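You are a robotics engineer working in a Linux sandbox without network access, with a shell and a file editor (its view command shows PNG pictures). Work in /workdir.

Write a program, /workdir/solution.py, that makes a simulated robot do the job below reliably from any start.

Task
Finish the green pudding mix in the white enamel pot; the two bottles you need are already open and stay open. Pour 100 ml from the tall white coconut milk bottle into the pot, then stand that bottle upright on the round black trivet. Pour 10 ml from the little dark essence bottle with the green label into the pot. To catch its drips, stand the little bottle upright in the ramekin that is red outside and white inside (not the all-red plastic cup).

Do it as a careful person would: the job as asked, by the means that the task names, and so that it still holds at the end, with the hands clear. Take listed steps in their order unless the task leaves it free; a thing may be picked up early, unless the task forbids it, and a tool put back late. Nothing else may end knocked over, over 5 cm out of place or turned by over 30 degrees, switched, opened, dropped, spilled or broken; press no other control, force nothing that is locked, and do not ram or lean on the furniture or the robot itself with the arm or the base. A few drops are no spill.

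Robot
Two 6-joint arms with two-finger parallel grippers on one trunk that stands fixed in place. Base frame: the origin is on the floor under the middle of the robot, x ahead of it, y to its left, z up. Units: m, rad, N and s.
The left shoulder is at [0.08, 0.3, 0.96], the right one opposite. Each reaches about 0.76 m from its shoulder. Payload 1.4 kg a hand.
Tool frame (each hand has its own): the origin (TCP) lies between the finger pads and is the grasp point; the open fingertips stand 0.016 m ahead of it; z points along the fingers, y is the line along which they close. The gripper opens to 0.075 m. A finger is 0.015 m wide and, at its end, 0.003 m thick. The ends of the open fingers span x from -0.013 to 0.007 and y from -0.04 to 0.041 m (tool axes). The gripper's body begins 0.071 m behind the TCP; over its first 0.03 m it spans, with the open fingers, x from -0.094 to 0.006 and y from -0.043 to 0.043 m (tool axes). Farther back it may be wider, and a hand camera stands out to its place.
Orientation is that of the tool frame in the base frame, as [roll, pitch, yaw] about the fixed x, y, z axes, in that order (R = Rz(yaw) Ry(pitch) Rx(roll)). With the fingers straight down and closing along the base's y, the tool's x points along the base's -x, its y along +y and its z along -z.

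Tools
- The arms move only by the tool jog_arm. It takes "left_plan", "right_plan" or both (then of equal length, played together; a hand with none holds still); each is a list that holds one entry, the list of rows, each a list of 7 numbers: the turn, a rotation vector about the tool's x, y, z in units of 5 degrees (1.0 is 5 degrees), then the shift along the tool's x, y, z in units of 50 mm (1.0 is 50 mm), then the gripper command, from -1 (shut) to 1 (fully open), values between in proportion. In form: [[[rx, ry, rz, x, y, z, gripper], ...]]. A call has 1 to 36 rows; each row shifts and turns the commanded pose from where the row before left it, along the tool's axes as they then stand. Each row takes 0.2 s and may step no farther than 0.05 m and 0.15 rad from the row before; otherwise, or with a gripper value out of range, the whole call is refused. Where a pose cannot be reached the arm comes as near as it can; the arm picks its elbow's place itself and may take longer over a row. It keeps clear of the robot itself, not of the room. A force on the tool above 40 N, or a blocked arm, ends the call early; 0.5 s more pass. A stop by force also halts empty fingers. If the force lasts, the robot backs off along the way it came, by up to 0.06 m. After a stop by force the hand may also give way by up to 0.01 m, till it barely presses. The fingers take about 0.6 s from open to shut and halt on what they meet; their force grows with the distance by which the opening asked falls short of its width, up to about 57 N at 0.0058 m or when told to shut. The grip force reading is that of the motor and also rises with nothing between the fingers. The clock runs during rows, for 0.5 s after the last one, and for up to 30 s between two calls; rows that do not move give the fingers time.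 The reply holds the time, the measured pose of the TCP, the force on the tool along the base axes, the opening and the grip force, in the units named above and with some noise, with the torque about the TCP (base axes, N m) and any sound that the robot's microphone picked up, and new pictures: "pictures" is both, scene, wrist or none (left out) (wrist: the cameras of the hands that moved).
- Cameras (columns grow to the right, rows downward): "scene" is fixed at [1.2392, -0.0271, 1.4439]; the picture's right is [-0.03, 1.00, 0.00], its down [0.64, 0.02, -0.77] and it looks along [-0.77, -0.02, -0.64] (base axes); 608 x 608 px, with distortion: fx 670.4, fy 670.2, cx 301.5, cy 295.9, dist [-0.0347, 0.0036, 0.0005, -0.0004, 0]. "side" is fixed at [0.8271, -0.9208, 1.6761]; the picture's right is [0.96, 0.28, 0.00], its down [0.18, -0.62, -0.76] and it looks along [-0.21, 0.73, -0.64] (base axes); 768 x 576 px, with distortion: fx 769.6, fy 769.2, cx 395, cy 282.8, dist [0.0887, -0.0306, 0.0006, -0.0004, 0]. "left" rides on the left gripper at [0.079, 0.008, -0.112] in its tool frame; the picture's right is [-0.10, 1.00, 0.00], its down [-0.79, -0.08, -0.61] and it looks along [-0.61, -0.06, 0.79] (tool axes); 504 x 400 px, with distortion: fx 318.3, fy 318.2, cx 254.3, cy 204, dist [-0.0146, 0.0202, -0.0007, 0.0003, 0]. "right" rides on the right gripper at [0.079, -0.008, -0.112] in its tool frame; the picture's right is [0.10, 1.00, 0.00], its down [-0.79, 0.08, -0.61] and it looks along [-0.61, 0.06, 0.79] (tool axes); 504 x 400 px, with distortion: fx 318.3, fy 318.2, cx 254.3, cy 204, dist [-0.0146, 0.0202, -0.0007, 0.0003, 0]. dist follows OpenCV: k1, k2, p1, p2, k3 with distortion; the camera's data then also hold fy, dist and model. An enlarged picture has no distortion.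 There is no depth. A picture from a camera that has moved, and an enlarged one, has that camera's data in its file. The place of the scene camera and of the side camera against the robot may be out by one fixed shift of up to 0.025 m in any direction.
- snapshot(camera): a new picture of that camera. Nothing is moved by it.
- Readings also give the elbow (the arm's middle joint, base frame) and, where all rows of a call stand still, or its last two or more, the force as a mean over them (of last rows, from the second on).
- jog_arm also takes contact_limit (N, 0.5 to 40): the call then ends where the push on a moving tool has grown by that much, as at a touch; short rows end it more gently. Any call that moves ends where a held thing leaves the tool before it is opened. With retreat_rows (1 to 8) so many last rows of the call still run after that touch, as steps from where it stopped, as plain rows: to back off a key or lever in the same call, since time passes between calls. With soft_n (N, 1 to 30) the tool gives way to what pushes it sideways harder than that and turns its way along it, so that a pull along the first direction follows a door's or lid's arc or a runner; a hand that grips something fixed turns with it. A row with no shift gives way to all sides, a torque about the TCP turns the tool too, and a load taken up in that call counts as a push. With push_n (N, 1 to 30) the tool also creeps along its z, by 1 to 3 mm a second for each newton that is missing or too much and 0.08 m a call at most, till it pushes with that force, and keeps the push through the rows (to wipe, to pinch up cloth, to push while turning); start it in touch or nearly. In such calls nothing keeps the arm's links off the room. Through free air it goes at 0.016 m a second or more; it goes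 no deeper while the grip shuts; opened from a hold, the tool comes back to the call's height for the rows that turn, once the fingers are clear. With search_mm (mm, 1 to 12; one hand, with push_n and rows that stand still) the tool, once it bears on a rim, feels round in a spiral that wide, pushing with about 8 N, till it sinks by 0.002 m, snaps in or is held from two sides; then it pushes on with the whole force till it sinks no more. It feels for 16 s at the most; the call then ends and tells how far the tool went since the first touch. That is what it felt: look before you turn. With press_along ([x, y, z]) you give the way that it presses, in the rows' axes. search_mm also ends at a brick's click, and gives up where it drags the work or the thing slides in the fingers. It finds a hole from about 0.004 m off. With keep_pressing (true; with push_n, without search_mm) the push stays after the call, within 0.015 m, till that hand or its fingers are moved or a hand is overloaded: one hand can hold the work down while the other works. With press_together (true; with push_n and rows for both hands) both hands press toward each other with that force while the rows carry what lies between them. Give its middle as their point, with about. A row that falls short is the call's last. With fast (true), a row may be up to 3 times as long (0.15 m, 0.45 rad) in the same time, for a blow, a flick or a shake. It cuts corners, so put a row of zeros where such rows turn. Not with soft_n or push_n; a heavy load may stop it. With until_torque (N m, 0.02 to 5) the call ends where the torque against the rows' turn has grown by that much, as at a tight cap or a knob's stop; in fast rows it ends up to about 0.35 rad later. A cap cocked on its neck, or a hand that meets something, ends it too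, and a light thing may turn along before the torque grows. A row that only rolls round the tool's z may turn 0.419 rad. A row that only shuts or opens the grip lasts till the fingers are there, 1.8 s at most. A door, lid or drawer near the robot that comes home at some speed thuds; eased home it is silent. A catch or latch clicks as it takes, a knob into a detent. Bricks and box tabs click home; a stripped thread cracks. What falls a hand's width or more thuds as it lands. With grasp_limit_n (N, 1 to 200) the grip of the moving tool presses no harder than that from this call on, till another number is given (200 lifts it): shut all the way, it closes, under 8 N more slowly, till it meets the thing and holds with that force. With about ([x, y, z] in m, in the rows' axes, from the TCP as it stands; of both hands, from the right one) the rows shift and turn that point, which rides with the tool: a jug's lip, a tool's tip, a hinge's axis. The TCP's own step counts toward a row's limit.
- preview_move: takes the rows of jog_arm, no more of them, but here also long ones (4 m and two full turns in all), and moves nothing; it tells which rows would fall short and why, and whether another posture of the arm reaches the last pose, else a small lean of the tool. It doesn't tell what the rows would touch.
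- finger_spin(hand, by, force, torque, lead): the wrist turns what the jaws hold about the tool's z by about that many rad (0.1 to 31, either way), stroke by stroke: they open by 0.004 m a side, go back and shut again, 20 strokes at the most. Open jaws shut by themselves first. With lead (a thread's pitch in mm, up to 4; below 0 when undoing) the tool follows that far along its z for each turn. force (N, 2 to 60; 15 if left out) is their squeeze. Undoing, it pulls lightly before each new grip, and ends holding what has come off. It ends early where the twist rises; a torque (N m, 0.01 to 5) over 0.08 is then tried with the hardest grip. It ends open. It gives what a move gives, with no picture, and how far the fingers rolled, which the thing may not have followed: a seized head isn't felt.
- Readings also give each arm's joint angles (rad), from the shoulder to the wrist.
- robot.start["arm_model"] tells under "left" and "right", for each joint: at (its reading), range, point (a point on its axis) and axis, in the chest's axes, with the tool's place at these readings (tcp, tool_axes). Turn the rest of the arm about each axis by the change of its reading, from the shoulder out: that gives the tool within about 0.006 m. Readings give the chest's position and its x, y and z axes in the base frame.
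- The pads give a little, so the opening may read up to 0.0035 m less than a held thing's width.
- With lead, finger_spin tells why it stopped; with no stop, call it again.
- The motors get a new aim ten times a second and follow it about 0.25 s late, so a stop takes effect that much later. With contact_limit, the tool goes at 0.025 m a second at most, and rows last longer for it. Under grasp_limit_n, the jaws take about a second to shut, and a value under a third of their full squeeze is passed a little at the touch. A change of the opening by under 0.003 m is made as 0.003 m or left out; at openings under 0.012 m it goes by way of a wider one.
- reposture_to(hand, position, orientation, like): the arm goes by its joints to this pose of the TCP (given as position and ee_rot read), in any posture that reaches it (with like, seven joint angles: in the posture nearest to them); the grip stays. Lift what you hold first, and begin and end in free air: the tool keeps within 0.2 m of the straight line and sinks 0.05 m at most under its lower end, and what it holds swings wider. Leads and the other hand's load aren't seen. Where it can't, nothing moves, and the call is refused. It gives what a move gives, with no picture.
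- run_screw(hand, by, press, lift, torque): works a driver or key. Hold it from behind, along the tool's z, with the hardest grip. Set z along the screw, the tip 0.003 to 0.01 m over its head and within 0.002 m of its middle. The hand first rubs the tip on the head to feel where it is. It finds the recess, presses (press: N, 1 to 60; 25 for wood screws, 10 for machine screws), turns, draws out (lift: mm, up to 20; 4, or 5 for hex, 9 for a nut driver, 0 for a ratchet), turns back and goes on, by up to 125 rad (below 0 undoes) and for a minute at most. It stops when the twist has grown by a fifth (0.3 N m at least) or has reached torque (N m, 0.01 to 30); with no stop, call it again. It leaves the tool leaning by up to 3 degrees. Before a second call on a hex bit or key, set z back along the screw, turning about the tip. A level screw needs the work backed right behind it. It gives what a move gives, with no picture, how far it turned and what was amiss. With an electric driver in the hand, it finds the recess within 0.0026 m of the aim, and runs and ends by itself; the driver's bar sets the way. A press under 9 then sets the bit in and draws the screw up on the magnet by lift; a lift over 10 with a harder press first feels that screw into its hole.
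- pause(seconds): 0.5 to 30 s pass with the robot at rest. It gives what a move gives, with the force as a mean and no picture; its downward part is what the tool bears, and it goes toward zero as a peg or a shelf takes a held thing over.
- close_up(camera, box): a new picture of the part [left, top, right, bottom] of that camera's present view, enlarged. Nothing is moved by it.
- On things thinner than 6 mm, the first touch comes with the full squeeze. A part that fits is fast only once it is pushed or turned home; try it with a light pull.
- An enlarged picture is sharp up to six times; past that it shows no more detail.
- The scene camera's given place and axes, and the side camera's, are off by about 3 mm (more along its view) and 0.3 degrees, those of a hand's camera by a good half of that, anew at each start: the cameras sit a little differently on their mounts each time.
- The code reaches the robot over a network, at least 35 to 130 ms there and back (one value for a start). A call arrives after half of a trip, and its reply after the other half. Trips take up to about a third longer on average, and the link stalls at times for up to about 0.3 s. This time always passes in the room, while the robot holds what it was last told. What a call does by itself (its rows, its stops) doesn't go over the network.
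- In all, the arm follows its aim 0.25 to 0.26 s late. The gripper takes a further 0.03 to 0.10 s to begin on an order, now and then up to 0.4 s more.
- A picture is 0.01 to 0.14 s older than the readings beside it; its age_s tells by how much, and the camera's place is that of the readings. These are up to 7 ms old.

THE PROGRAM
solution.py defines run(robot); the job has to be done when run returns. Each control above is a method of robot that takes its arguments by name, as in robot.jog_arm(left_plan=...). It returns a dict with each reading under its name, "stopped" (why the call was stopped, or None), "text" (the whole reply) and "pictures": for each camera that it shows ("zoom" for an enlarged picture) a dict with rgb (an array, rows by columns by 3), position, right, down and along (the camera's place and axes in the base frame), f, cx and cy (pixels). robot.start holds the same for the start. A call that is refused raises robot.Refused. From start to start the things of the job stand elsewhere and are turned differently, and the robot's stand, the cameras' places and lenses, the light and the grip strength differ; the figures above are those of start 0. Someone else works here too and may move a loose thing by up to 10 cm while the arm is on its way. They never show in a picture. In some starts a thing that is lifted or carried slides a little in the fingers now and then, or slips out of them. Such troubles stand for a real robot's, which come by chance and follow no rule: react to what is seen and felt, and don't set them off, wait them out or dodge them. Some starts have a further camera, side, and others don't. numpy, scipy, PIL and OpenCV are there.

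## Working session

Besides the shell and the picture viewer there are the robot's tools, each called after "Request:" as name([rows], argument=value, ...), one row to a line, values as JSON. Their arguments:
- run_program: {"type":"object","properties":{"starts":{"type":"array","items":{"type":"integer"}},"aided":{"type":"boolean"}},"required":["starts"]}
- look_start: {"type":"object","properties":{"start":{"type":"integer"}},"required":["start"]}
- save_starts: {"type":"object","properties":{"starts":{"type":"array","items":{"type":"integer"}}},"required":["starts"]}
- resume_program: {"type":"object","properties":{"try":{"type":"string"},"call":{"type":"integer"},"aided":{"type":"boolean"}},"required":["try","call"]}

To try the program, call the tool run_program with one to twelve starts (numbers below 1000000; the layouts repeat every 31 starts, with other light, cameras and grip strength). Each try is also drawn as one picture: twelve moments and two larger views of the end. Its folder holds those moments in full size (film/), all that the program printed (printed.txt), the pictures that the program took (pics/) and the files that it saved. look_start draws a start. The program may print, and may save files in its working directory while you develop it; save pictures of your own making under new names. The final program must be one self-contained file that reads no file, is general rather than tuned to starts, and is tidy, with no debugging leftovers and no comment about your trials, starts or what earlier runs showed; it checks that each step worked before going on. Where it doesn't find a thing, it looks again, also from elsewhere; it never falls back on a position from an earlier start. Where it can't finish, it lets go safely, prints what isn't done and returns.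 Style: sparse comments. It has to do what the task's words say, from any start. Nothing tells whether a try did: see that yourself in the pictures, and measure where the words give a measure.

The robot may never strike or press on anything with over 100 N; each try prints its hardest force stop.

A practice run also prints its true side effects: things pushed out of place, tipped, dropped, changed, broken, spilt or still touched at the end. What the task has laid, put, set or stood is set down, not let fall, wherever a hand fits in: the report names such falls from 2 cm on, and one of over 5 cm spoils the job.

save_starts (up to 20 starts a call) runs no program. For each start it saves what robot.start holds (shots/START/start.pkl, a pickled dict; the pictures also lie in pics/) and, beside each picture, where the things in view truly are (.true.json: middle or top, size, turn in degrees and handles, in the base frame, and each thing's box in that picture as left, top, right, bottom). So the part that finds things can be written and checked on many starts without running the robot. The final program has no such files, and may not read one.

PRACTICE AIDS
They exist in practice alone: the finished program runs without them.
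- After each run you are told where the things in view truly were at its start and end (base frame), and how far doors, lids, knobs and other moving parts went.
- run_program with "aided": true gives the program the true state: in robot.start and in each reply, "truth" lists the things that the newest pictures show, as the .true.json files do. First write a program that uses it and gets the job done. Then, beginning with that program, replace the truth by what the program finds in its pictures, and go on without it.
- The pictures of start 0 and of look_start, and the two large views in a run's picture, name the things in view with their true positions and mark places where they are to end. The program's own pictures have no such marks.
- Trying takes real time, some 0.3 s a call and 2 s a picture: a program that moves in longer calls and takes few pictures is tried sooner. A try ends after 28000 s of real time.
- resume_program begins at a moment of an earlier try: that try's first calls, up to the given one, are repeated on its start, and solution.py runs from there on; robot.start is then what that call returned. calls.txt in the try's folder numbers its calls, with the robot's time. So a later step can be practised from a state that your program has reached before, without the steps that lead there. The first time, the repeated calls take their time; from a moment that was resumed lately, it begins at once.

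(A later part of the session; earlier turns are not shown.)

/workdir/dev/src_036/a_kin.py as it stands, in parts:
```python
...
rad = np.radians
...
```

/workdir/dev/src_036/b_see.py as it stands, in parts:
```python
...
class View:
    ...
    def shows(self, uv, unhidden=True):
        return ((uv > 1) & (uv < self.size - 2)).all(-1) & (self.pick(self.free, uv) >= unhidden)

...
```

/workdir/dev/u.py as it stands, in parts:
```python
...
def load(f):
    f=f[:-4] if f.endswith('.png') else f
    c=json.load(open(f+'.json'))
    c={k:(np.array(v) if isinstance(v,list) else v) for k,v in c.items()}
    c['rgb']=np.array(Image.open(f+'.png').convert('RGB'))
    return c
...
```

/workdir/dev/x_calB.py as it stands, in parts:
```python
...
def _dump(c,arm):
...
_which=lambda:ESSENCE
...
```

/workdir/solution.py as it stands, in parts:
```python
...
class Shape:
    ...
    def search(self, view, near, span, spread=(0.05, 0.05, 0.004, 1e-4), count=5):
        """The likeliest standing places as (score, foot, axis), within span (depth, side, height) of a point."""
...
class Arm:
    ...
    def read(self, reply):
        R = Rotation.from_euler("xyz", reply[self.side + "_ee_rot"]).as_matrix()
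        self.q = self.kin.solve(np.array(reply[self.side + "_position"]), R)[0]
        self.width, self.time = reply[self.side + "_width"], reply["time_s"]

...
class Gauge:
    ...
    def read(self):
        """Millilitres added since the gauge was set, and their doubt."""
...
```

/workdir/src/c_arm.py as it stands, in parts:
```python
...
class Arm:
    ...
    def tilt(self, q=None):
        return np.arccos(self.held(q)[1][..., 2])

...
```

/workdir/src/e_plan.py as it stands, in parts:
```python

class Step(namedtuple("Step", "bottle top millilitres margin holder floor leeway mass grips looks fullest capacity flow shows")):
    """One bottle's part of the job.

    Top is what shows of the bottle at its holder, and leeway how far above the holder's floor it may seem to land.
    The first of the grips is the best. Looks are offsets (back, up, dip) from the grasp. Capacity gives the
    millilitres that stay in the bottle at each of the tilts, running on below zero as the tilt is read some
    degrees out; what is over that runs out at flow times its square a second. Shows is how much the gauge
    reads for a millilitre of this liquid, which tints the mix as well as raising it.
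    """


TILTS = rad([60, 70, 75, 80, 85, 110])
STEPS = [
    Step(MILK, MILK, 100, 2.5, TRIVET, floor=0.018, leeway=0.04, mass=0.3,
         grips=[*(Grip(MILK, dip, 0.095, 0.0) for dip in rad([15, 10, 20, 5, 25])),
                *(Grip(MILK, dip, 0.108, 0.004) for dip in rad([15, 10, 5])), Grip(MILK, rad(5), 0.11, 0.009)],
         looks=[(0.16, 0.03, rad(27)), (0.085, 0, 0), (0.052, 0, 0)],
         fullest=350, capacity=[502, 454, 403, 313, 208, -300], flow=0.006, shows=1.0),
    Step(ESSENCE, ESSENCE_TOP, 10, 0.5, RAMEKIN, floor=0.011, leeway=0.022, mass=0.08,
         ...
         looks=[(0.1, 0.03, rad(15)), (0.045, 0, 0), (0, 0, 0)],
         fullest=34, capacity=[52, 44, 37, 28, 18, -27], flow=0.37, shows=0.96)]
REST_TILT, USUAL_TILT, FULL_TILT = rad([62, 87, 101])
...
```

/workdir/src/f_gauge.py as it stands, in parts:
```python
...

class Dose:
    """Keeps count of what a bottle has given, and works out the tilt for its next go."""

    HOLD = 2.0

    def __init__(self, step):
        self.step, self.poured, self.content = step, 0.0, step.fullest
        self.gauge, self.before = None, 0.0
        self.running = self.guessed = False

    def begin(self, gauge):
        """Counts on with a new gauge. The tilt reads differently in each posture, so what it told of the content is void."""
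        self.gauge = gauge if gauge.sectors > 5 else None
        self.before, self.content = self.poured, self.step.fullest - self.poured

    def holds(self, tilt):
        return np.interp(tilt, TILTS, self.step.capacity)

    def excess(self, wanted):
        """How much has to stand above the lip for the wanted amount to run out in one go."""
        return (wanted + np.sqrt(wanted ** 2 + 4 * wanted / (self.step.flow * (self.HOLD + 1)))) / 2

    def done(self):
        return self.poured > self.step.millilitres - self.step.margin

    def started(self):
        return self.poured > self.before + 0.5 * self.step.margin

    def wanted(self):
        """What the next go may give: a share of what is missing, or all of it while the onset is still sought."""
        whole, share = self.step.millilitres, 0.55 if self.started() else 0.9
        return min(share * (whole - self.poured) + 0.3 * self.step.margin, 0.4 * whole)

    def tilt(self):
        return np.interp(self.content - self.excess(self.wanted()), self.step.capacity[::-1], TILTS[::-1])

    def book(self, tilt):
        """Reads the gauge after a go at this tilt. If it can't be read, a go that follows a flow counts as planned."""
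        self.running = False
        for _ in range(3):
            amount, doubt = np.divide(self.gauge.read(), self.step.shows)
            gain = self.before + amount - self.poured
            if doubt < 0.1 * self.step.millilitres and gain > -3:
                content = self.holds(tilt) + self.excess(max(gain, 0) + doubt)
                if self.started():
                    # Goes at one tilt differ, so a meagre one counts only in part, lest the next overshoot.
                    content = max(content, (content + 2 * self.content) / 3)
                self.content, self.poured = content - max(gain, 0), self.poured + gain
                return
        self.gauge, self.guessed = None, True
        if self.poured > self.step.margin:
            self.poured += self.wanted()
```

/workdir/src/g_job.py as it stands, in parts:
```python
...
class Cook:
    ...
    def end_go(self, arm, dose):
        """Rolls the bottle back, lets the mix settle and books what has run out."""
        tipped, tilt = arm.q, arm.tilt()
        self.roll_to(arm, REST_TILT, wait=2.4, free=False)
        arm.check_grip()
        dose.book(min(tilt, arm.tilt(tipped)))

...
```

View /workdir/dev/m.png

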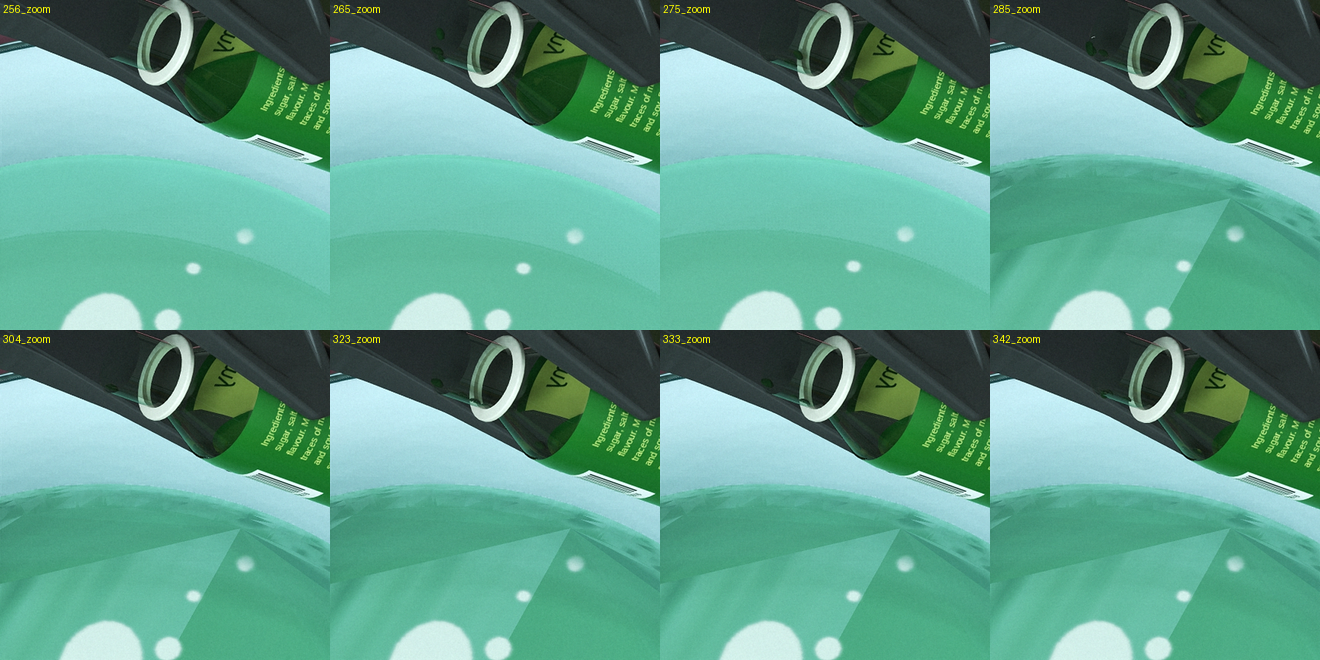

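```bash
cd /workdir/runs/037_start226/pics; python - <<'E'
import cv2,numpy as np
ims=[]
for n in (256,265,275,285,294,304,314,323,333,342):
    i=cv2.imread(f'{n}_zoom.png');h=i.shape[0];c=i[int(.0*h):int(.45*h),int(.25*h):int(.85*h)]
    c=(255*(cv2.resize(c,(300,225),interpolation=cv2.INTER_AREA)/255.)**0.6).astype(np.uint8);cv2.putText(c,str(n),(3,15),0,.5,(0,255,255));ims.append(c)
cv2.imwrite('/workdir/dev/m.png',np.vstack([np.hstack(ims[:5]),np.hstack(ims[5:])]))
E
```

```text
(no output)
```

View /workdir/dev/m.png

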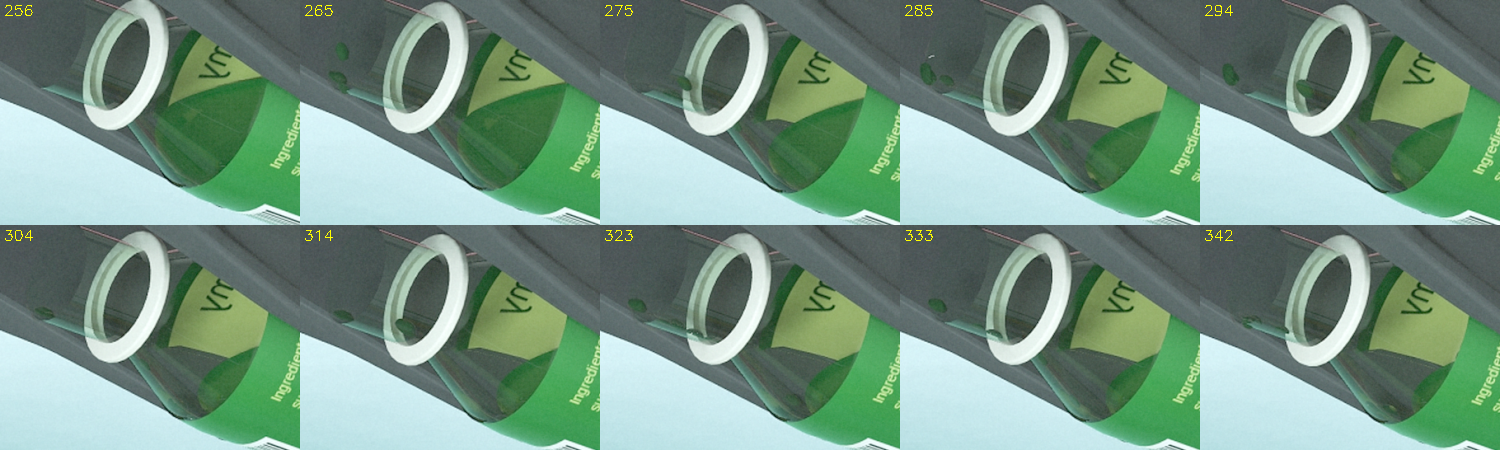

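```bash
cd /workdir; cat > dev/r2.py <<'E'
import glob,re,pickle,numpy as np
from scipy.optimize import least_squares
seqs=[]
for d in sorted(glob.glob('runs/0[23][0-9]_start*')):
    n=int(d[5:8])
    if n<26 or n in(33,34,38): continue
    try: L=open(d+'/log.txt').read().split('\n');src=open(d+'/solution.py').read()
    except: continue
    if 'HOLD = 2.0' not in src: continue
    cur=None;who=None;t=None;dip=0
    for l in L:
        m=re.search(r'track (\w+) (\w+) \[ *(\S+)',l)
        if m: who=m[1];dip=float(m[3])
        if 'GAUGE set' in l: cur=dict(d=d[5:],who=who,g=[]);seqs.append(cur);t=None
        m=re.search(r'roll (\S+) -> (\S+)',l)
        if m: t=float(m[2]);t0=float(m[1]);dip0=dip
        if 'INJECT' in l and cur: cur=None
        m=re.search(r'GAUGE (\S+) \+- (\S+)',l)
        if m and cur is not None and t and t0<94.9: cur['g'].append((t,float(m[1]),dip-dip0));t=None
        if 'held poured' in l: cur=None
seqs=[s for s in seqs if s['who']=='esse' and len(s['g'])>2 and s['g'][-1][1]>7]
pickle.dump(seqs,open('dev/seqs.pkl','wb'));print(len(seqs))
def model(t,onset,slope,kT):
    p=0;out=[]
    for x in t:
        e=max(slope*(x-onset)-p,0);p+=e-1/(1/(e+1e-9)+kT);out.append(p)
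    return np.array(out)
if __name__=='__main__':
    good=[s for s in seqs if np.abs(np.array(s['g'])[:,2]).max()<1.3];print('no slide',len(good))
    for slope in (1.5,1.65,1.8,1.95,2.1):
        for kT in (0.5,1.1,3):
            R=[]
            for s in good:
                t,a,_=np.array(s['g']).T;ch=np.abs(np.diff(np.r_[0,a]))>0.3
                f=least_squares(lambda x:(model(t,x[0],slope,kT)-a)[ch],[t[-1]-5],loss='soft_l1',f_scale=.4);R+=list(f.fun)
            print(slope,kT,'rms %.2f mad %.2f'%(np.std(R),np.median(np.abs(R))),end=' | ')
        print()
E
python dev/r2.py
```

```text
75
no slide 57
1.5 0.5 rms 0.51 mad 0.28 | 1.5 1.1 rms 0.50 mad 0.26 | 1.5 3 rms 0.52 mad 0.25 | 
1.65 0.5 rms 0.59 mad 0.36 | 1.65 1.1 rms 0.56 mad 0.31 | 1.65 3 rms 0.56 mad 0.29 | 
1.8 0.5 rms 0.72 mad 0.41 | 1.8 1.1 rms 0.69 mad 0.38 | 1.8 3 rms 0.68 mad 0.37 | 
1.95 0.5 rms 0.87 mad 0.48 | 1.95 1.1 rms 0.85 mad 0.46 | 1.95 3 rms 0.84 mad 0.45 | 
2.1 0.5 rms 1.03 mad 0.59 | 2.1 1.1 rms 1.00 mad 0.54 | 2.1 3 rms 0.98 mad 0.53 | 
```

```bash
cd /workdir; cat > dev/r3.py <<'E'
import pickle,numpy as np
from scipy.optimize import least_squares
np.set_printoptions(precision=1,suppress=True,linewidth=220)
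seqs=pickle.load(open('dev/seqs.pkl','rb'))
def model(t,onset,slope,kT):
    p=0;out=[]
    for x in t:
        e=max(slope*(x-onset)-p,0);p+=e-1/(1/(e+1e-9)+kT);out.append(p)
    return np.array(out)
good=[s for s in seqs if np.abs(np.array(s['g'])[:,2]).max()<1.3]
for slope in (1.2,1.3,1.4,1.5,1.6):
    for kT in (0.7,1.1,2):
        R=[]
        for s in good:
            t,a,_=np.array(s['g']).T;ch=np.abs(np.diff(np.r_[0,a]))>0.3
            f=least_squares(lambda x:(model(t,x[0],slope,kT)-a)[ch],[t[-1]-5],loss='soft_l1',f_scale=.4);R+=list(f.fun)
        print(slope,kT,'rms %.2f mad %.2f'%(np.std(R),np.median(np.abs(R))),end=' | ')
    print()
sl=[];st=[];fr=[]
for k,s in enumerate(good):
    t,a,_=np.array(s['g']).T;ch=np.abs(np.diff(np.r_[0,a]))>0.3
    f=least_squares(lambda x:np.r_[(model(t,x[0],x[1],1.1)-a)[ch],(x[1]-1.5)*1.5],[t[-1]-5,1.5],loss='soft_l1',f_scale=.4);m=model(t,*f.x,1.1);sl.append(f.x[1])
    g=np.diff(np.r_[0,m]);on=m>0.05
    st+=[(g[i],m[i]-a[i]) for i in range(len(t)) if on[i] and not ch[i]];fr+=[(g[i],m[i]-a[i]) for i in range(len(t)) if ch[i]]
    if k%3==0: print(s['d'],'%.2f'%f.x[1],' '.join('%.1f:%.1f(%+.1f)'%(t[i],a[i],a[i]-m[i]) for i in range(len(t)) if on[i] or ch[i]))
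print('slopes',np.mean(sl),np.std(sl))
st=np.array(st);fr=np.array(fr)
for lo,hi in((0,.3),(.3,.6),(.6,1),(1,1.5),(1.5,2.2),(2.2,9)):
    a=st[(st[:,0]>=lo)&(st[:,0]<hi)];b=fr[(fr[:,0]>=lo)&(fr[:,0]<hi)]
    print('model gain %.1f-%.1f: stale %d (lag %.2f max %.2f) fresh %d (lag %.2f sd %.2f)'%(lo,hi,len(a),a[:,1].mean() if len(a) else 0,a[:,1].max() if len(a) else 0,len(b),b[:,1].mean(),b[:,1].std()))
E
python dev/r3.py
```

```text
1.2 0.7 rms 0.68 mad 0.30 | 1.2 1.1 rms 0.71 mad 0.32 | 1.2 2 rms 0.74 mad 0.34 | 
1.3 0.7 rms 0.58 mad 0.27 | 1.3 1.1 rms 0.60 mad 0.28 | 1.3 2 rms 0.62 mad 0.29 | 
1.4 0.7 rms 0.51 mad 0.25 | 1.4 1.1 rms 0.53 mad 0.25 | 1.4 2 rms 0.54 mad 0.25 | 
1.5 0.7 rms 0.50 mad 0.26 | 1.5 1.1 rms 0.50 mad 0.26 | 1.5 2 rms 0.51 mad 0.25 | 
1.6 0.7 rms 0.54 mad 0.31 | 1.6 1.1 rms 0.53 mad 0.30 | 1.6 2 rms 0.53 mad 0.29 | 
026_start31 1.21 86.0:0.0(-2.0) 88.2:4.8(+0.0) 89.9:7.3(+0.5) 91.1:7.7(-0.6) 91.9:9.1(-0.2) 92.0:9.8(+0.2)
026_start36 1.08 86.1:0.1(-1.1) 88.9:4.8(+0.6) 90.4:5.1(-0.7) 92.3:7.9(+0.1) 93.0:8.7(-0.1) 93.1:9.1(+0.0) 94.0:9.8(+0.0)
026_start40 1.51 86.0:1.0(-0.5) 88.4:5.8(+0.8) 89.6:7.3(+0.3) 90.4:8.2(+0.1) 91.1:8.8(-0.5) 91.2:9.5(-0.1)
028_start17 1.45 86.1:1.9(+0.2) 88.2:4.5(-0.2) 89.8:7.1(+0.1) 90.6:7.8(-0.5) 91.4:9.7(+0.3)
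029_start52 1.74 83.8:1.4(-0.2) 85.7:4.9(-0.1) 87.6:8.6(+0.5) 87.8:9.2(+0.4) 88.2:9.2(-0.2) 88.4:9.3(-0.6) 88.9:9.7(-0.9)
029_start58 1.52 83.9:-0.1(-0.2) 86.2:3.4(+0.1) 88.2:5.9(-0.5) 89.5:8.4(+0.0) 90.0:9.2(-0.1) 90.0:9.7(+0.3)
029_start70 1.51 86.1:1.5(-0.1) 88.5:5.7(+0.5) 89.7:7.0(-0.0) 90.7:8.2(-0.4) 91.2:9.4(-0.1) 91.3:9.9(+0.2)
030_start104 1.33 88.1:0.1(-1.0) 90.6:4.5(+0.2) 92.4:6.4(-0.3) 93.4:8.0(-0.0) 94.3:9.2(-0.0) 94.7:9.9(+0.1)
030_start46 1.38 83.6:0.0(-1.7) 85.5:4.7(+0.4) 87.1:6.0(-0.6) 88.4:8.2(-0.1) 88.9:9.2(+0.1) 89.2:9.7(+0.1)
030_start88 2.12 85.8:1.9(-0.2) 87.8:6.4(+0.0) 88.8:8.3(-0.2) 89.3:10.1(+0.5)
031_start57 1.48 83.5:0.5(+0.3) 85.6:2.8(-0.1) 87.8:5.8(-0.4) 88.8:8.0(+0.2) 89.2:8.3(-0.2) 90.0:9.7(+0.2)
031_start62 1.50 88.9:1.7(-0.1) 91.0:5.0(+0.1) 92.4:7.0(-0.1) 93.1:8.5(+0.3) 93.8:8.6(-0.6) 94.5:10.1(-0.2)
035_start200 1.28 86.3:0.2(-0.9) 88.4:4.0(+0.3) 90.4:5.3(-0.9) 91.9:8.5(+0.3) 92.0:8.8(+0.1) 92.6:8.9(-0.4) 92.9:8.9(-0.8) 93.3:10.0(-0.1)
035_start206 1.30 84.2:-0.1(-0.9) 86.2:3.1(-0.2) 88.5:6.6(+0.4) 89.1:7.3(+0.1) 90.1:8.6(+0.1) 89.9:8.6(-0.1) 90.5:8.6(-0.6) 91.2:8.6(-1.4) 91.8:10.3(-0.4)
035_start210 1.52 84.2:0.9(+0.2) 86.2:2.2(-1.3) 88.3:7.2(+0.4) 89.1:7.2(-0.9) 90.1:9.6(-0.1)
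036_start213 2.05 85.9:2.3(-0.3) 88.1:7.7(+0.5) 88.8:8.5(-0.2) 88.7:8.4(-0.5) 89.2:9.7(+0.1)
036_start218 1.44 86.0:0.1(-0.7) 88.5:4.2(+0.0) 90.3:6.9(+0.1) 90.9:7.7(-0.1) 91.7:8.6(-0.3) 91.5:9.3(+0.3) 91.9:9.5(+0.1)
037_start215 1.64 85.8:1.0(+0.1) 88.1:4.3(-0.3) 89.7:6.4(-0.8) 90.4:8.5(+0.1) 90.6:9.4(+0.5)
037_start224 1.66 83.7:3.2(+0.0) 85.6:5.6(-0.8) 86.6:8.4(+0.3) 86.7:8.5(-0.1) 87.2:9.1(-0.2) 87.2:9.8(+0.3)
slopes 1.511910339697684 0.1974108142011342
model gain 0.0-0.3: stale 22 (lag 0.34 max 1.41) fresh 17 (lag -0.24 sd 0.26)
model gain 0.3-0.6: stale 21 (lag 0.46 max 2.71) fresh 19 (lag -0.16 sd 0.24)
model gain 0.6-1.0: stale 17 (lag 0.86 max 2.18) fresh 44 (lag 0.05 sd 0.28)
model gain 1.0-1.5: stale 13 (lag 1.19 max 3.83) fresh 49 (lag 0.09 sd 0.30)
model gain 1.5-2.2: stale 3 (lag 1.70 max 2.05) fresh 51 (lag 0.01 sd 0.36)
model gain 2.2-9.0: stale 2 (lag 2.87 max 3.07) fresh 100 (lag 0.01 sd 0.42)
```

```bash
cd /workdir; cat > dev/r4.py <<'E'
import sys,numpy as np
exec(open('/workdir/src/a_kin.py').read())
src=''.join(open('/workdir/src/'+f).read() for f in('b_see.py','c_arm.py','d_room.py','e_plan.py','f_gauge.py'));exec(src)
class G:
    sectors=50
    def __init__(s,w): s.w=w;s.base=w.shown
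    def read(s): return (s.w.shown-s.base+s.w.r.normal(0,.04))*0.96,0.11
class W:
    def __init__(s,r,slip):
        s.r=r;s.slope=r.normal(1.57,.15);s.kT=np.exp(r.normal(np.log(1.1),.3));s.onset=r.uniform(81.5,89);s.p=0;s.shown=r.normal(0,.2);s.last=0;s.slip=slip;s.off=0
    def go(s,t):
        r=s.r;t=t+r.normal(0,.15);true=t+s.off+r.normal(0,.08);rd=t
        if s.slip and r.random()<.25:
            d=r.normal(1,1);s.off+=r.normal(0,.4);true+=d*r.random();rd=min(t,t+d)
        e=max(s.slope*(true-s.onset)-s.p,0);g=e-1/(1/(e+1e-9)+s.kT);s.p+=g
        ps=np.interp(g,[0,.02,.3,.8,1.25,1.85,3,4],[1,.8,.55,.32,.22,.07,.02,0])
        if s.p-s.last>3.4 or r.random()>ps: s.shown=s.p+r.normal(0,.33);s.last=s.p
        return rd
def trial(D,step,seed,slip,regrip):
    r=np.random.default_rng(seed);w=W(r,slip);d=D(step);d.begin(G(w));n=0;at=r.uniform(3,9.4) if regrip else 99
    while not d.done() and n<60 and d.gauge:
        d.book(rad(w.go(np.degrees(d.tilt()))));n+=1
        if d.poured>at and not d.done(): at=99;w.off=r.normal(0,1.5);d.begin(G(w))
    return w.p,n
def table(name,D,step):
    for slip,regrip in((0,0),(1,0),(1,1)):
        R=np.array([trial(D,step,s,slip,regrip) for s in range(2000)]);e=R[:,0]-10
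        print('%-14s'%name if not slip else '','mean %+.2f sd %.2f >1 %.1f%% >1.5 %.1f%% >2 %.1f%% goes %.1f'%(e.mean(),e.std(),*(100*(abs(e)>x).mean() for x in(1,1.5,2)),R[:,1].mean()),end=' |')
    print()
def make(share=.55,same=.3,unseen=3.,trust=1/3,extra=.3):
    class D(Dose):
        def begin(s,g): Dose.begin(s,g);s.shown=0
        def wanted(s):
            whole,sh=s.step.millilitres,share if s.started() else .9
            return min(sh*(whole-s.poured)+extra*s.step.margin,.4*whole)
        def book(s,tilt):
            amount,doubt=np.divide(s.gauge.read(),s.step.shows);gain=s.before+amount-s.poured
            e=max(s.content-s.holds(tilt),0);exp=e-e/(1+e*s.step.flow*3)
            if s.started() and amount-s.shown<same and exp-gain<unseen: content,gain=s.content,exp
            else:
                content=s.holds(tilt)+s.excess(max(gain,0)+doubt)
                if s.started(): content=max(content,trust*content+(1-trust)*s.content)
            s.shown=amount;s.content,s.poured=content-max(gain,0),s.poured+gain
    return D
if __name__=='__main__':
    st=STEPS[1];table('current',Dose,st)
    st2=st._replace(capacity=[52,44,37,28,18,-22])
    table('cur slope1.6',Dose,st2)
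    for share in(.55,.7,.85,1): table('credit %.2f'%share,make(share),st2)
    table('trust1',make(.7,trust=1),st2);table('trust.6',make(.7,trust=.6),st2);table('extra0',make(.85,extra=0),st2);table('slope1.8',make(.7),st)
E
python dev/r4.py
```

```text
current        mean -0.00 sd 0.59 >1 7.8% >1.5 2.2% >2 0.7% goes 11.4 | mean +0.33 sd 0.93 >1 21.6% >1.5 10.9% >2 5.8% goes 11.6 | mean +0.39 sd 0.96 >1 23.9% >1.5 12.8% >2 7.2% goes 16.0 |
cur slope1.6   mean -0.01 sd 0.59 >1 8.2% >1.5 2.1% >2 0.5% goes 9.9 | mean +0.30 sd 0.95 >1 20.2% >1.5 11.0% >2 5.8% goes 10.2 | mean +0.45 sd 1.01 >1 24.2% >1.5 13.1% >2 8.6% goes 15.0 |
credit 0.55    mean -0.51 sd 0.44 >1 13.5% >1.5 1.2% >2 0.0% goes 8.5 | mean -0.38 sd 0.88 >1 25.4% >1.5 9.7% >2 4.0% goes 8.4 | mean +0.02 sd 1.10 >1 27.1% >1.5 13.9% >2 8.2% goes 14.5 |
credit 0.70    mean -0.41 sd 0.47 >1 9.8% >1.5 1.2% >2 0.2% goes 7.7 | mean -0.32 sd 0.86 >1 22.4% >1.5 9.5% >2 4.5% goes 7.7 | mean +0.12 sd 1.07 >1 25.6% >1.5 13.7% >2 7.8% goes 14.0 |
credit 0.85    mean -0.31 sd 0.46 >1 6.3% >1.5 0.9% >2 0.1% goes 7.3 | mean -0.22 sd 0.86 >1 20.0% >1.5 9.6% >2 4.7% goes 7.3 | mean +0.19 sd 1.02 >1 23.4% >1.5 13.4% >2 7.3% goes 13.2 |
credit 1.00    mean -0.12 sd 0.48 >1 4.2% >1.5 0.4% >2 0.1% goes 7.1 | mean -0.04 sd 0.86 >1 17.5% >1.5 8.6% >2 4.5% goes 7.1 | mean +0.30 sd 0.99 >1 22.2% >1.5 12.5% >2 7.0% goes 12.7 |
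trust1         mean -0.20 sd 0.50 >1 5.9% >1.5 1.1% >2 0.4% goes 7.4 | mean -0.07 sd 0.85 >1 17.4% >1.5 8.7% >2 4.5% goes 7.3 | mean +0.21 sd 1.03 >1 24.1% >1.5 13.3% >2 7.5% goes 13.7 |
trust.6        mean -0.31 sd 0.47 >1 6.6% >1.5 0.9% >2 0.1% goes 7.6 | mean -0.19 sd 0.82 >1 17.9% >1.5 8.0% >2 4.0% goes 7.5 | mean +0.15 sd 1.04 >1 25.4% >1.5 12.7% >2 7.2% goes 13.7 |
extra0         mean -0.41 sd 0.47 >1 9.8% >1.5 1.2% >2 0.2% goes 7.4 | mean -0.31 sd 0.86 >1 22.9% >1.5 9.9% >2 4.3% goes 7.4 | mean +0.08 sd 1.01 >1 22.4% >1.5 12.0% >2 6.3% goes 14.2 |
slope1.8       mean -0.65 sd 0.52 >1 24.9% >1.5 4.7% >2 0.4% goes 8.4 | mean -0.49 sd 0.92 >1 32.5% >1.5 13.6% >2 5.1% goes 8.3 | mean -0.04 sd 1.07 >1 27.9% >1.5 14.3% >2 7.6% goes 15.1 |
```

```bash
cd /workdir; cat > dev/r5.py <<'E'
exec(open('/workdir/dev/r4.py').read().split("if __name__")[0])
def go(s,t):
    r=s.r;t=t+r.normal(0,.15);true=t+s.off+r.normal(0,.08);d=0
    if s.slip==1 and r.random()<.2:
        d=r.normal(-1.2,1.2);u=r.random();true+=d if u<.4 else max(d,0) if u<.7 else 0;k=r.normal(0,.4);s.off+=k;d-=k
    if s.slip==2 and r.random()<.3:
        new=0 if s.fake else r.choice([-1,1])*1.2;d=new-s.fake;s.fake=new;s.off-=d
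    d+=r.normal(0,.12)
    e=max(s.slope*(true-s.onset)-s.p,0);g=e-1/(1/(e+1e-9)+s.kT);s.p+=g
    ps=np.interp(g,[0,.02,.3,.8,1.25,1.85,3,4],[1,.8,.55,.32,.22,.07,.02,0])
    if s.p-s.last>3.4 or r.random()>ps: s.shown=s.p+r.normal(0,.33);s.last=s.p
    return t,t+d
W.go=go;W.fake=0
def trial(D,step,seed,slip,regrip):
    r=np.random.default_rng(seed);w=W(r,slip);d=D(step);d.begin(G(w));n=0;at=r.uniform(3,9.4) if regrip else 99
    while not d.done() and n<60 and d.gauge:
        a,b=rad(w.go(np.degrees(d.tilt())));d.book(min(a,b)) if D is Dose and not TWO else d.book(a,b);n+=1
        if d.poured>at and not d.done(): at=99;w.off=r.normal(0,1.5);w.fake=0;d.begin(G(w))
    return w.p,n
TWO='*tilts' in src
def table(name,D,step):
    print('%-16s'%name,end='')
    for slip,regrip in((0,0),(1,0),(2,0),(1,1)):
        R=np.array([trial(D,step,s,slip,regrip) for s in range(2000)]);e=R[:,0]-10
        print('%+.2f sd %.2f %4.1f %4.1f %3.1f n%4.1f'%(e.mean(),e.std(),*(100*(abs(e)>x).mean() for x in(1,1.5,2)),R[:,1].mean()),end=' | ')
    print()
def make(share=.9,same=.3,unseen=3.,trust=1/3,extra=.3,aware=True,credit=True,least=0):
    class D(Dose):
        def begin(s,g): Dose.begin(s,g);s.shown=0;s.known=False
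        def wanted(s):
            whole,sh=s.step.millilitres,share if s.started() else .9
            return min(max(sh*(whole-s.poured)+extra*s.step.margin,min(whole-s.poured,least)),.4*whole)
        def book(s,a,b):
            tilt=min(a,b);steady=abs(a-b)<rad(.6) or not aware
            amount,doubt=np.divide(s.gauge.read(),s.step.shows);gain=s.before+amount-s.poured
            e=max(s.content-s.holds(tilt),0);exp=e-e/(1+e*s.step.flow*3)
            if credit and s.known and steady and amount-s.shown<same and exp-gain<unseen: content,gain=s.content,exp
            else:
                content=s.holds(tilt)+s.excess(max(gain,0)+doubt)
                if s.started(): content=max(content,trust*content+(1-trust)*s.content)
                s.known=steady and amount-s.shown>same if aware else s.started() or gain>.25
            s.shown=amount;s.content,s.poured=content-max(gain,0),s.poured+gain
    return D
if __name__=='__main__':
    st=STEPS[1];table('current',Dose,st)
    st2=st._replace(capacity=[52,44,37,28,18,-22])
    table('unaware',make(aware=False),st2);table('aware',make(),st2)
    for t in (.6,1): table('aware trust%.1f'%t,make(trust=t),st2)
    for t in (1/3,.6,1): table('least2.5 t%.1f'%t,make(.55,trust=t,least=2.5),st2)
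    table('least3.5',make(.55,trust=.6,least=3.5),st2)
    table('nocredit .9',make(credit=False),st2);table('nocredit .9 t.6',make(credit=False,trust=.6),st2)
    table('share1',make(1,trust=.6,extra=0),st2);table('share1+',make(1,trust=.6),st2)
E
python dev/r5.py
```

```text
current         -0.01 sd 0.62  9.8  2.4 0.9 n12.2 | -0.22 sd 0.71 15.7  4.1 1.3 n25.9 | -0.07 sd 0.60  8.8  1.8 0.5 n21.1 | -0.01 sd 0.79 14.9  5.9 2.9 n27.6 | 
unaware         -0.28 sd 0.47  6.5  0.8 0.0 n 7.4 | -0.43 sd 0.69 17.5  7.0 2.8 n 8.3 | -0.34 sd 0.73 18.2  7.4 3.3 n 7.9 | -0.09 sd 0.88 17.3  8.8 4.7 n17.8 | 
aware           -0.28 sd 0.47  6.5  0.8 0.0 n 7.4 | -0.30 sd 0.62 13.3  3.5 0.9 n10.6 | -0.13 sd 0.64 11.3  2.9 0.9 n 9.2 | +0.02 sd 0.79 14.3  6.1 2.8 n19.0 | 
aware trust0.6  -0.17 sd 0.47  4.0  0.5 0.0 n 7.3 | -0.13 sd 0.60  8.5  2.6 1.0 n 9.1 | -0.00 sd 0.65  9.8  3.5 1.6 n 8.4 | +0.07 sd 0.74 12.9  5.1 2.2 n18.3 | 
aware trust1.0  -0.03 sd 0.53  4.3  1.2 0.7 n 7.1 | +0.04 sd 0.65  8.9  3.3 1.6 n 8.3 | +0.14 sd 0.70 10.8  5.2 2.4 n 7.9 | +0.13 sd 0.77 14.2  5.9 3.0 n17.6 | 
least2.5 t0.3   -0.30 sd 0.48  7.3  0.9 0.1 n 7.8 | -0.30 sd 0.61 13.2  3.1 0.6 n11.5 | -0.10 sd 0.66 11.5  3.4 1.4 n10.0 | -0.03 sd 0.80 16.6  6.7 2.9 n18.7 | 
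least2.5 t0.6   -0.20 sd 0.47  5.3  0.5 0.1 n 7.7 | -0.15 sd 0.59  8.4  2.2 0.8 n10.0 | -0.01 sd 0.65  9.8  3.2 1.6 n 9.0 | +0.06 sd 0.82 16.6  7.5 3.6 n17.8 | 
least2.5 t1.0   -0.09 sd 0.51  5.2  0.9 0.1 n 7.5 | +0.00 sd 0.65  9.0  3.0 1.6 n 9.0 | +0.09 sd 0.66  9.4  3.9 2.1 n 8.4 | +0.11 sd 0.77 14.9  6.5 3.0 n17.0 | 
least3.5        -0.15 sd 0.48  4.3  0.7 0.1 n 7.3 | -0.12 sd 0.61  8.5  2.5 1.2 n 9.5 | +0.01 sd 0.65 10.1  3.5 1.4 n 8.6 | +0.07 sd 0.77 14.1  5.9 2.9 n17.9 | 
nocredit .9     +0.08 sd 0.62  8.9  2.8 1.5 n 8.2 | +0.05 sd 0.64  9.3  3.1 1.3 n12.6 | +0.11 sd 0.65 10.3  3.6 1.7 n 9.9 | +0.17 sd 0.77 14.5  6.7 3.0 n19.8 | 
nocredit .9 t.6 +0.18 sd 0.68 11.8  4.5 1.8 n 7.7 | +0.16 sd 0.70 12.0  5.3 2.6 n 9.8 | +0.19 sd 0.71 13.5  6.0 2.9 n 8.7 | +0.22 sd 0.78 15.4  7.0 3.1 n18.6 | 
share1          -0.16 sd 0.48  4.4  0.8 0.1 n 7.2 | -0.12 sd 0.61  8.5  2.5 1.2 n 9.3 | -0.01 sd 0.64  9.9  3.1 1.5 n 8.4 | +0.01 sd 0.74 13.6  5.1 2.1 n19.6 | 
share1+         -0.05 sd 0.49  4.5  0.9 0.1 n 7.1 | -0.01 sd 0.61  8.1  2.9 1.2 n 8.7 | +0.08 sd 0.65  9.6  3.7 1.6 n 8.1 | +0.14 sd 0.75 13.4  5.9 2.7 n17.4 | 
```

```bash
cd /workdir; python - <<'E'
def sub(f,a,b):
    s=open(f).read(); assert s.count(a)==1,(f,a,s.count(a)); open(f,'w').write(s.replace(a,b))
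s=open('src/f_gauge.py').read();i=s.index('class Dose:')
s=s[:i]+'''class Dose:
    """Keeps count of what a bottle has given, and works out the tilt for its next go."""

    HOLD = 2.0

    def __init__(self, step):
        self.step, self.poured, self.content = step, 0.0, step.fullest
        self.gauge, self.before, self.shown = None, 0.0, 0.0
        self.running = self.flowing = self.guessed = False

    def begin(self, gauge):
        """Counts on with a new gauge. The tilt reads differently in each posture, so what it told of the content is void."""
        self.gauge, self.flowing = gauge if gauge.sectors > 5 else None, False
        self.before, self.shown, self.content = self.poured, self.poured, self.step.fullest - self.poured

    def holds(self, tilt):
        return np.interp(tilt, TILTS, self.step.capacity)

    def gives(self, tilt):
        excess = max(self.content - self.holds(tilt), 0)
        return excess - excess / (1 + excess * self.step.flow * (self.HOLD + 1))

    def excess(self, wanted):
        """How much has to stand above the lip for the wanted amount to run out in one go."""
        return (wanted + np.sqrt(wanted ** 2 + 4 * wanted / (self.step.flow * (self.HOLD + 1)))) / 2

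    def done(self):
        return self.poured > self.step.millilitres - self.step.margin

    def started(self):
        return self.poured > self.before + 0.5 * self.step.margin

    def wanted(self):
        """What the next go may give: a share of what is missing, larger while the onset is sought, and no mere trickle."""
        step, share = self.step, 0.55 if self.started() else 0.9
        missing = step.millilitres - self.poured
        return np.clip(share * missing + 0.3 * step.margin, min(missing, step.trickle), 0.4 * step.millilitres)

    def tilt(self):
        return np.interp(self.content - self.excess(self.wanted()), self.step.capacity[::-1], TILTS[::-1])

    def book(self, *tilts):
        """Reads the gauge after a go between these tilts. If it can't be read, a go that follows a flow counts as planned."""
        self.running = False
        for _ in range(3):
            amount, doubt = np.divide(self.gauge.read(), self.step.shows)
            if doubt < 0.1 * self.step.millilitres and self.before + amount > self.shown - 3:
                self.count(self.before + amount, doubt, min(tilts), np.ptp(tilts) < rad(0.6))
                return
        self.gauge, self.guessed = None, True
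        if self.poured > self.step.margin:
            self.poured += self.wanted()

    def count(self, shown, doubt, tilt, steady):
        risen, content, gain = shown > self.shown + 3 * doubt, self.content, self.gives(tilt)
        # A trickle may not move the edge of the mix at once; in a steady flow it then counts as reckoned from the tilt.
        if risen or not (self.flowing and steady and 0 < self.poured + gain - shown < self.step.trickle):
            gain = shown - self.poured if risen else max(shown - self.poured, 0)
            content = self.holds(tilt) + self.excess(max(gain, 0) + doubt)
            if self.started():
                # A meagre go counts only in part, lest the next overshoot.
                content = max(content, 0.6 * content + 0.4 * self.content)
            self.flowing = risen and steady
        self.shown, self.content, self.poured = shown, content - max(gain, 0), self.poured + gain
'''
open('src/f_gauge.py','w').write(s)
sub('src/g_job.py','dose.book(min(tilt, arm.tilt(tipped)))','dose.book(tilt, arm.tilt(tipped))')
sub('src/e_plan.py','''class Step(namedtuple("Step", "bottle top millilitres margin holder floor leeway mass grips looks fullest capacity flow shows")):''','''class Step(namedtuple("Step", "bottle top millilitres margin holder floor leeway mass grips looks fullest capacity flow "
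                              "shows trickle")):''')
sub('src/e_plan.py','''which tints the mix as well as raising it.
''','''which tints the mix as well as raising it, and trickle how much
    of it may count as poured before the gauge shows it.
''')
sub('src/e_plan.py','shows=1.0)','shows=1.0, trickle=0.0)')
sub('src/e_plan.py','capacity=[52, 44, 37, 28, 18, -27], flow=0.37, shows=0.96)','capacity=[52, 44, 37, 28, 18, -22], flow=0.37, shows=0.96, trickle=3.2)')
E
cat > dev/r6.py <<'E'
exec(open('/workdir/dev/r5.py').read().split("if __name__")[0])
table('new',Dose,STEPS[1])
for slip,rg in((0,0),(1,0),(2,0),(1,1)): print('max goes',np.percentile([trial(Dose,STEPS[1],s,slip,rg)[1] for s in range(2000)],[90,99,100]))
# milk
class WM(W):
    def __init__(s,r,slip): W.__init__(s,r,slip);s.slope=r.normal(19,2.5);s.kT=np.exp(r.normal(np.log(.018),.4));s.onset=r.uniform(79,85)
G.read=lambda s:(s.w.shown-s.base+s.w.r.normal(0,.05),.15)
for slip in(0,1):
    R=[]
    for seed in range(2000):
        w=WM(np.random.default_rng(seed),slip);d=Dose(STEPS[0]);d.begin(G(w));n=0
        while not d.done() and n<60 and d.gauge: d.book(*rad(w.go(np.degrees(d.tilt()))));n+=1
        R.append((w.p,n))
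    R=np.array(R);print('milk',np.percentile(R[:,0],[0,1,10,50,90,99,100]).round(1),np.percentile(R[:,1],[50,90,99,100]))
E
python dev/r6.py
```

```text
Traceback (most recent call last):
  File "/workdir/dev/r6.py", line 1, in <module>
    exec(open('/workdir/dev/r5.py').read().split("if __name__")[0])
    ~~~~^^^^^^^^^^^^^^^^^^^^^^^^^^^^^^^^^^^^^^^^^^^^^^^^^^^^^^^^^^^
  File "<string>", line 1
    exec(open('/workdir/dev/r4.py').read().split("
                                                 ^
SyntaxError: unterminated string literal (detected at line 1)
```

```bash
cd /workdir; sed -i '1s/.*/exec(open("\/workdir\/dev\/r5.py").read().split("\\nif __name__")[0])/' dev/r6.py; python dev/r6.py
```

```text
new             -0.18 sd 0.47  4.7  0.4 0.1 n 7.4 | -0.14 sd 0.60  8.1  2.6 1.2 n 9.7 | -0.02 sd 0.61  8.2  2.8 1.1 n 8.7 | +0.04 sd 0.77 14.5  5.9 3.2 n18.0 | 
max goes [ 9. 10. 11.]
max goes [12.   53.03 60.  ]
max goes [11.   19.01 60.  ]
max goes [35. 60. 60.]
milk [ 96.5  97.   97.7  98.9 101.  103.7 106.5] [ 7.  9. 11. 14.]
milk [ 92.9  96.9  97.6  98.9 101.4 110.6 127.5] [ 9. 19. 60. 60.]
```

```bash
cd /workdir; cat > dev/r7.py <<'E'
exec(open("/workdir/dev/r5.py").read().split("\nif __name__")[0])
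import inspect
code=open('/workdir/src/f_gauge.py').read();code=code[code.index('class Dose'):]
def variant(*subs):
    c=code
    for a,b in subs: assert a in c,a;c=c.replace(a,b)
    g=dict(globals());exec(c,g);return g['Dose']
V={'min':variant(),'mean':variant(('min(tilts)','np.mean(tilts)')),
'mean if dry':variant(('min(tilts), np','min(tilts) if self.before+amount>self.shown+3*doubt else np.mean(tilts), np')),
'max if dry':variant(('min(tilts), np','min(tilts) if self.before+amount>self.shown+3*doubt else tilts[0], np')),
'cap dry':variant(('            if self.started():\n','            if not risen: content=min(content,self.content)\n            if self.started():\n')),
'cap dry/2':variant(('            if self.started():\n','            if not risen: content=min(content,(content+self.content)/2)\n            if self.started():\n')),
}
class WM(W):
    def __init__(s,r,slip): W.__init__(s,r,slip);s.slope=r.normal(19,2.5);s.kT=np.exp(r.normal(np.log(.018),.4));s.onset=r.uniform(79,85)
rd=G.read
for k,D in V.items():
    G.read=rd;table(k,D,STEPS[1])
    print('   stall%',[np.mean([trial(D,STEPS[1],s,slip,rg)[1]>45 for s in range(1000)])*100 for slip,rg in((1,0),(2,0),(1,1))],end=' ')
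    G.read=lambda s:(s.w.shown-s.base+s.w.r.normal(0,.05),.15)
    R=[]
    for seed in range(2000):
        w=WM(np.random.default_rng(seed),1);d=D(STEPS[0]);d.begin(G(w));n=0
        while not d.done() and n<60 and d.gauge: d.book(*rad(w.go(np.degrees(d.tilt()))));n+=1
        R.append((w.p,n))
    R=np.array(R);print('milk >5 %.1f >10 %.1f'%tuple(100*(abs(R[:,0]-100)>x).mean() for x in(5,10)),np.percentile(R[:,1],[50,90,99,100]))
E
python dev/r7.py
```

```text
min             -0.18 sd 0.47  4.7  0.4 0.1 n 7.4 | -0.14 sd 0.60  8.1  2.6 1.2 n 9.7 | -0.02 sd 0.61  8.2  2.8 1.1 n 8.7 | +0.04 sd 0.77 14.5  5.9 3.2 n18.0 | 
   stall% [np.float64(1.3), np.float64(0.2), np.float64(4.2)] milk >5 2.8 >10 1.1 [ 9. 19. 60. 60.]
mean            -0.12 sd 0.47  3.8  0.5 0.1 n 7.3 | -0.05 sd 0.62  8.1  2.5 0.9 n 8.0 | +0.17 sd 0.73 15.0  5.2 2.1 n 7.6 | +0.17 sd 0.80 15.0  6.6 3.7 n14.7 | 
   stall% [np.float64(0.0), np.float64(0.0), np.float64(0.7000000000000001)] milk >5 3.2 >10 1.2 [ 8. 11. 18. 36.]
mean if dry     -0.18 sd 0.47  4.5  0.5 0.1 n 7.3 | -0.11 sd 0.62  8.3  2.9 1.2 n 8.5 | +0.02 sd 0.69 11.3  4.3 2.1 n 8.1 | +0.14 sd 0.83 16.2  7.4 3.6 n14.9 | 
   stall% [np.float64(0.0), np.float64(0.0), np.float64(0.4)] milk >5 2.9 >10 1.3 [ 8.   14.   23.01 49.  ]
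max if dry      -0.17 sd 0.48  4.9  0.5 0.1 n 7.3 | -0.06 sd 0.69 10.7  4.4 1.6 n 8.0 | +0.08 sd 0.78 12.6  6.4 3.5 n 8.0 | +0.24 sd 0.93 18.9 10.4 5.7 n13.8 | 
   stall% [np.float64(0.0), np.float64(0.0), np.float64(0.0)] milk >5 6.2 >10 2.6 [ 8. 13. 19. 32.]
cap dry         -0.18 sd 0.47  4.7  0.4 0.1 n 7.4 | -0.13 sd 0.60  8.1  2.6 0.9 n 8.7 | +0.03 sd 0.67 10.3  4.4 1.9 n 8.5 | +0.10 sd 0.78 14.3  6.8 3.3 n15.6 | 
   stall% [np.float64(0.0), np.float64(0.0), np.float64(0.2)] milk >5 3.5 >10 1.2 [ 8. 14. 22. 37.]
cap dry/2       -0.18 sd 0.47  4.7  0.4 0.1 n 7.4 | -0.14 sd 0.60  8.0  2.4 1.1 n 9.1 | +0.00 sd 0.63  9.0  3.0 1.1 n 8.5 | +0.08 sd 0.76 13.2  5.8 3.0 n16.7 | 
   stall% [np.float64(0.2), np.float64(0.0), np.float64(1.9)] milk >5 2.8 >10 1.1 [ 9.   16.   36.01 60.  ]
```

```bash
cd /workdir; python - <<'E'
def sub(f,a,b):
    s=open(f).read(); assert s.count(a)==1,(f,a,s.count(a)); open(f,'w').write(s.replace(a,b))
s=open('src/f_gauge.py').read();i=s.index('    def count(')
s=s[:i]+'''    def count(self, shown, doubt, tilt, steady):
        """Takes in what the gauge shows. A trickle may not show at once; in a steady flow it counts as reckoned."""
        risen, content, gain = shown > self.shown + 3 * doubt, self.content, self.gives(tilt)
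        if risen or not (self.flowing and steady and 0 < self.poured + gain - shown < self.step.trickle):
            gain = max(shown - self.poured, -np.inf if risen else 0)
            content = min(self.holds(tilt) + self.excess(max(gain, 0) + doubt), np.inf if risen else content)
            if self.started():
                # A meagre go counts only in part, lest the next overshoot.
                content = max(content, 0.6 * content + 0.4 * self.content)
            self.flowing = risen and steady
        self.shown, self.content, self.poured = shown, content - max(gain, 0), self.poured + gain
'''
open('src/f_gauge.py','w').write(s)
E
python dev/r6.py; cat dev/x_calB.py
```

```text
new             -0.18 sd 0.47  4.7  0.4 0.1 n 7.4 | -0.13 sd 0.60  8.1  2.6 0.9 n 8.7 | +0.03 sd 0.67 10.3  4.4 1.9 n 8.5 | +0.10 sd 0.78 14.3  6.8 3.3 n15.6 | 
max goes [ 9. 10. 11.]
max goes [11. 18. 31.]
max goes [11. 15. 22.]
max goes [26. 42. 60.]
milk [ 96.5  97.   97.7  98.9 101.  103.7 106.5] [ 7.  9. 11. 14.]
milk [ 96.7  97.1  97.7  99.  101.7 111.  132.3] [ 8. 14. 22. 37.]
POUR=True
import copy
def _dump(c,arm):
    global minimise
    room=c.room;real=room.places[POT];dummy=copy.copy(POT);room.places[dummy]=real;h=room.handle;room.handle=None
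    room.places[POT]=np.r_[(room.places[TRIVET] if arm.grip.shape is MILK else room.places[ESSENCE]+[.02,0.03,0])[:2],TABLE+0.06]
    old=minimise;minimise=lambda f,lo,hi,n:old(f,[lo[0],-.2,-.03,-.03,*lo[4:]],[hi[0],-.12,.03,.03,*hi[4:]],n)
    rest,cost=plan_pour(room,arm,arm.grip,arm.mass,0.0);minimise=old;c.travel(arm,rest)
    for t in (90,100,130): c.roll_to(arm,rad(t),pace=0.5,wait=1.0,mass=arm.mass*0.6)
    arm.wait(18);print('dumped',arm.grip.shape.name,'at tilt %.0f'%np.degrees(arm.tilt()),'mouth',(arm.held()[0]+arm.held()[1]*arm.grip.shape.height).round(2))
    raise SystemError('end of experiment')
def _place(c,arm,step):
    if step.bottle is _which(): _dump(c,arm)
    _place0(c,arm,step)
_place0=Cook.place;Cook.place=_place
_which=lambda:ESSENCE
_survey=Cook.survey
def survey(c):
    _survey(c);_which()
    if not POUR:
        for d in c.doses.values(): d.poured=d.step.millilitres
        if _which() is ESSENCE: del STEPS[0]
Cook.survey=survey
_loose=Arm.loose;_forced=set()
def loose(arm):
    if arm.grip.shape not in _forced:
        _forced.add(arm.grip.shape);_log('FORCED loose');return True
    return _loose(arm)
Arm.loose=loose
```

```bash
cd /workdir; python - <<'E'
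s=open('src/f_gauge.py').read();i=s.index('    def count(')
s=s[:i]+'''    def count(self, shown, doubt, tilt, steady):
        """Takes in what the gauge shows. A trickle may not show at once; in a steady flow it counts as reckoned."""
        risen, self.shown = shown > self.shown + 3 * doubt, shown
        content, gain = self.content, self.gives(tilt)
        if risen or not (self.flowing and steady and 0 < self.poured + gain - shown < self.step.trickle):
            gain, self.flowing = shown - self.poured, risen and steady
            content = self.holds(tilt) + self.excess(max(gain, 0) + doubt)
            if not risen:
                gain, content = max(gain, 0), min(content, self.content)
            if self.started():
                # A meagre go counts only in part, lest the next overshoot.
                content = max(content, 0.6 * content + 0.4 * self.content)
        self.content, self.poured = content - max(gain, 0), self.poured + gain
'''
open('src/f_gauge.py','w').write(s)
s=open('dev/x_calB.py').read();s=s[:s.index('_survey=Cook.survey')]
s=s.replace("    if step.bottle is _which(): _dump(c,arm)","    d=c.doses[step.bottle];print(step.bottle.name,'counted %.2f shown %.2f'%(d.poured,d.shown))\n    if step.bottle is _which(): _dump(c,arm)").replace("end of experiment","end of exp")
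open('dev/x_calC.py','w').write(s)
E
python dev/r6.py | head -1; dev/build.sh dev; timeout 400 python dev/fake.py 5; dev/build.sh dev dev/x_calC.py
```

```text
new             -0.18 sd 0.47  4.7  0.4 0.1 n 7.4 | -0.13 sd 0.60  8.1  2.6 0.9 n 8.7 | +0.03 sd 0.67 10.3  4.4 1.9 n 8.5 | +0.10 sd 0.78 14.3  6.8 3.3 n15.6 | 
1459 solution.py
5 Measured: 100.0 of 100 ml poured from the milk bottle
Measured: 10.4 of 10 ml poured from the essence bottle
1476 solution.py
```

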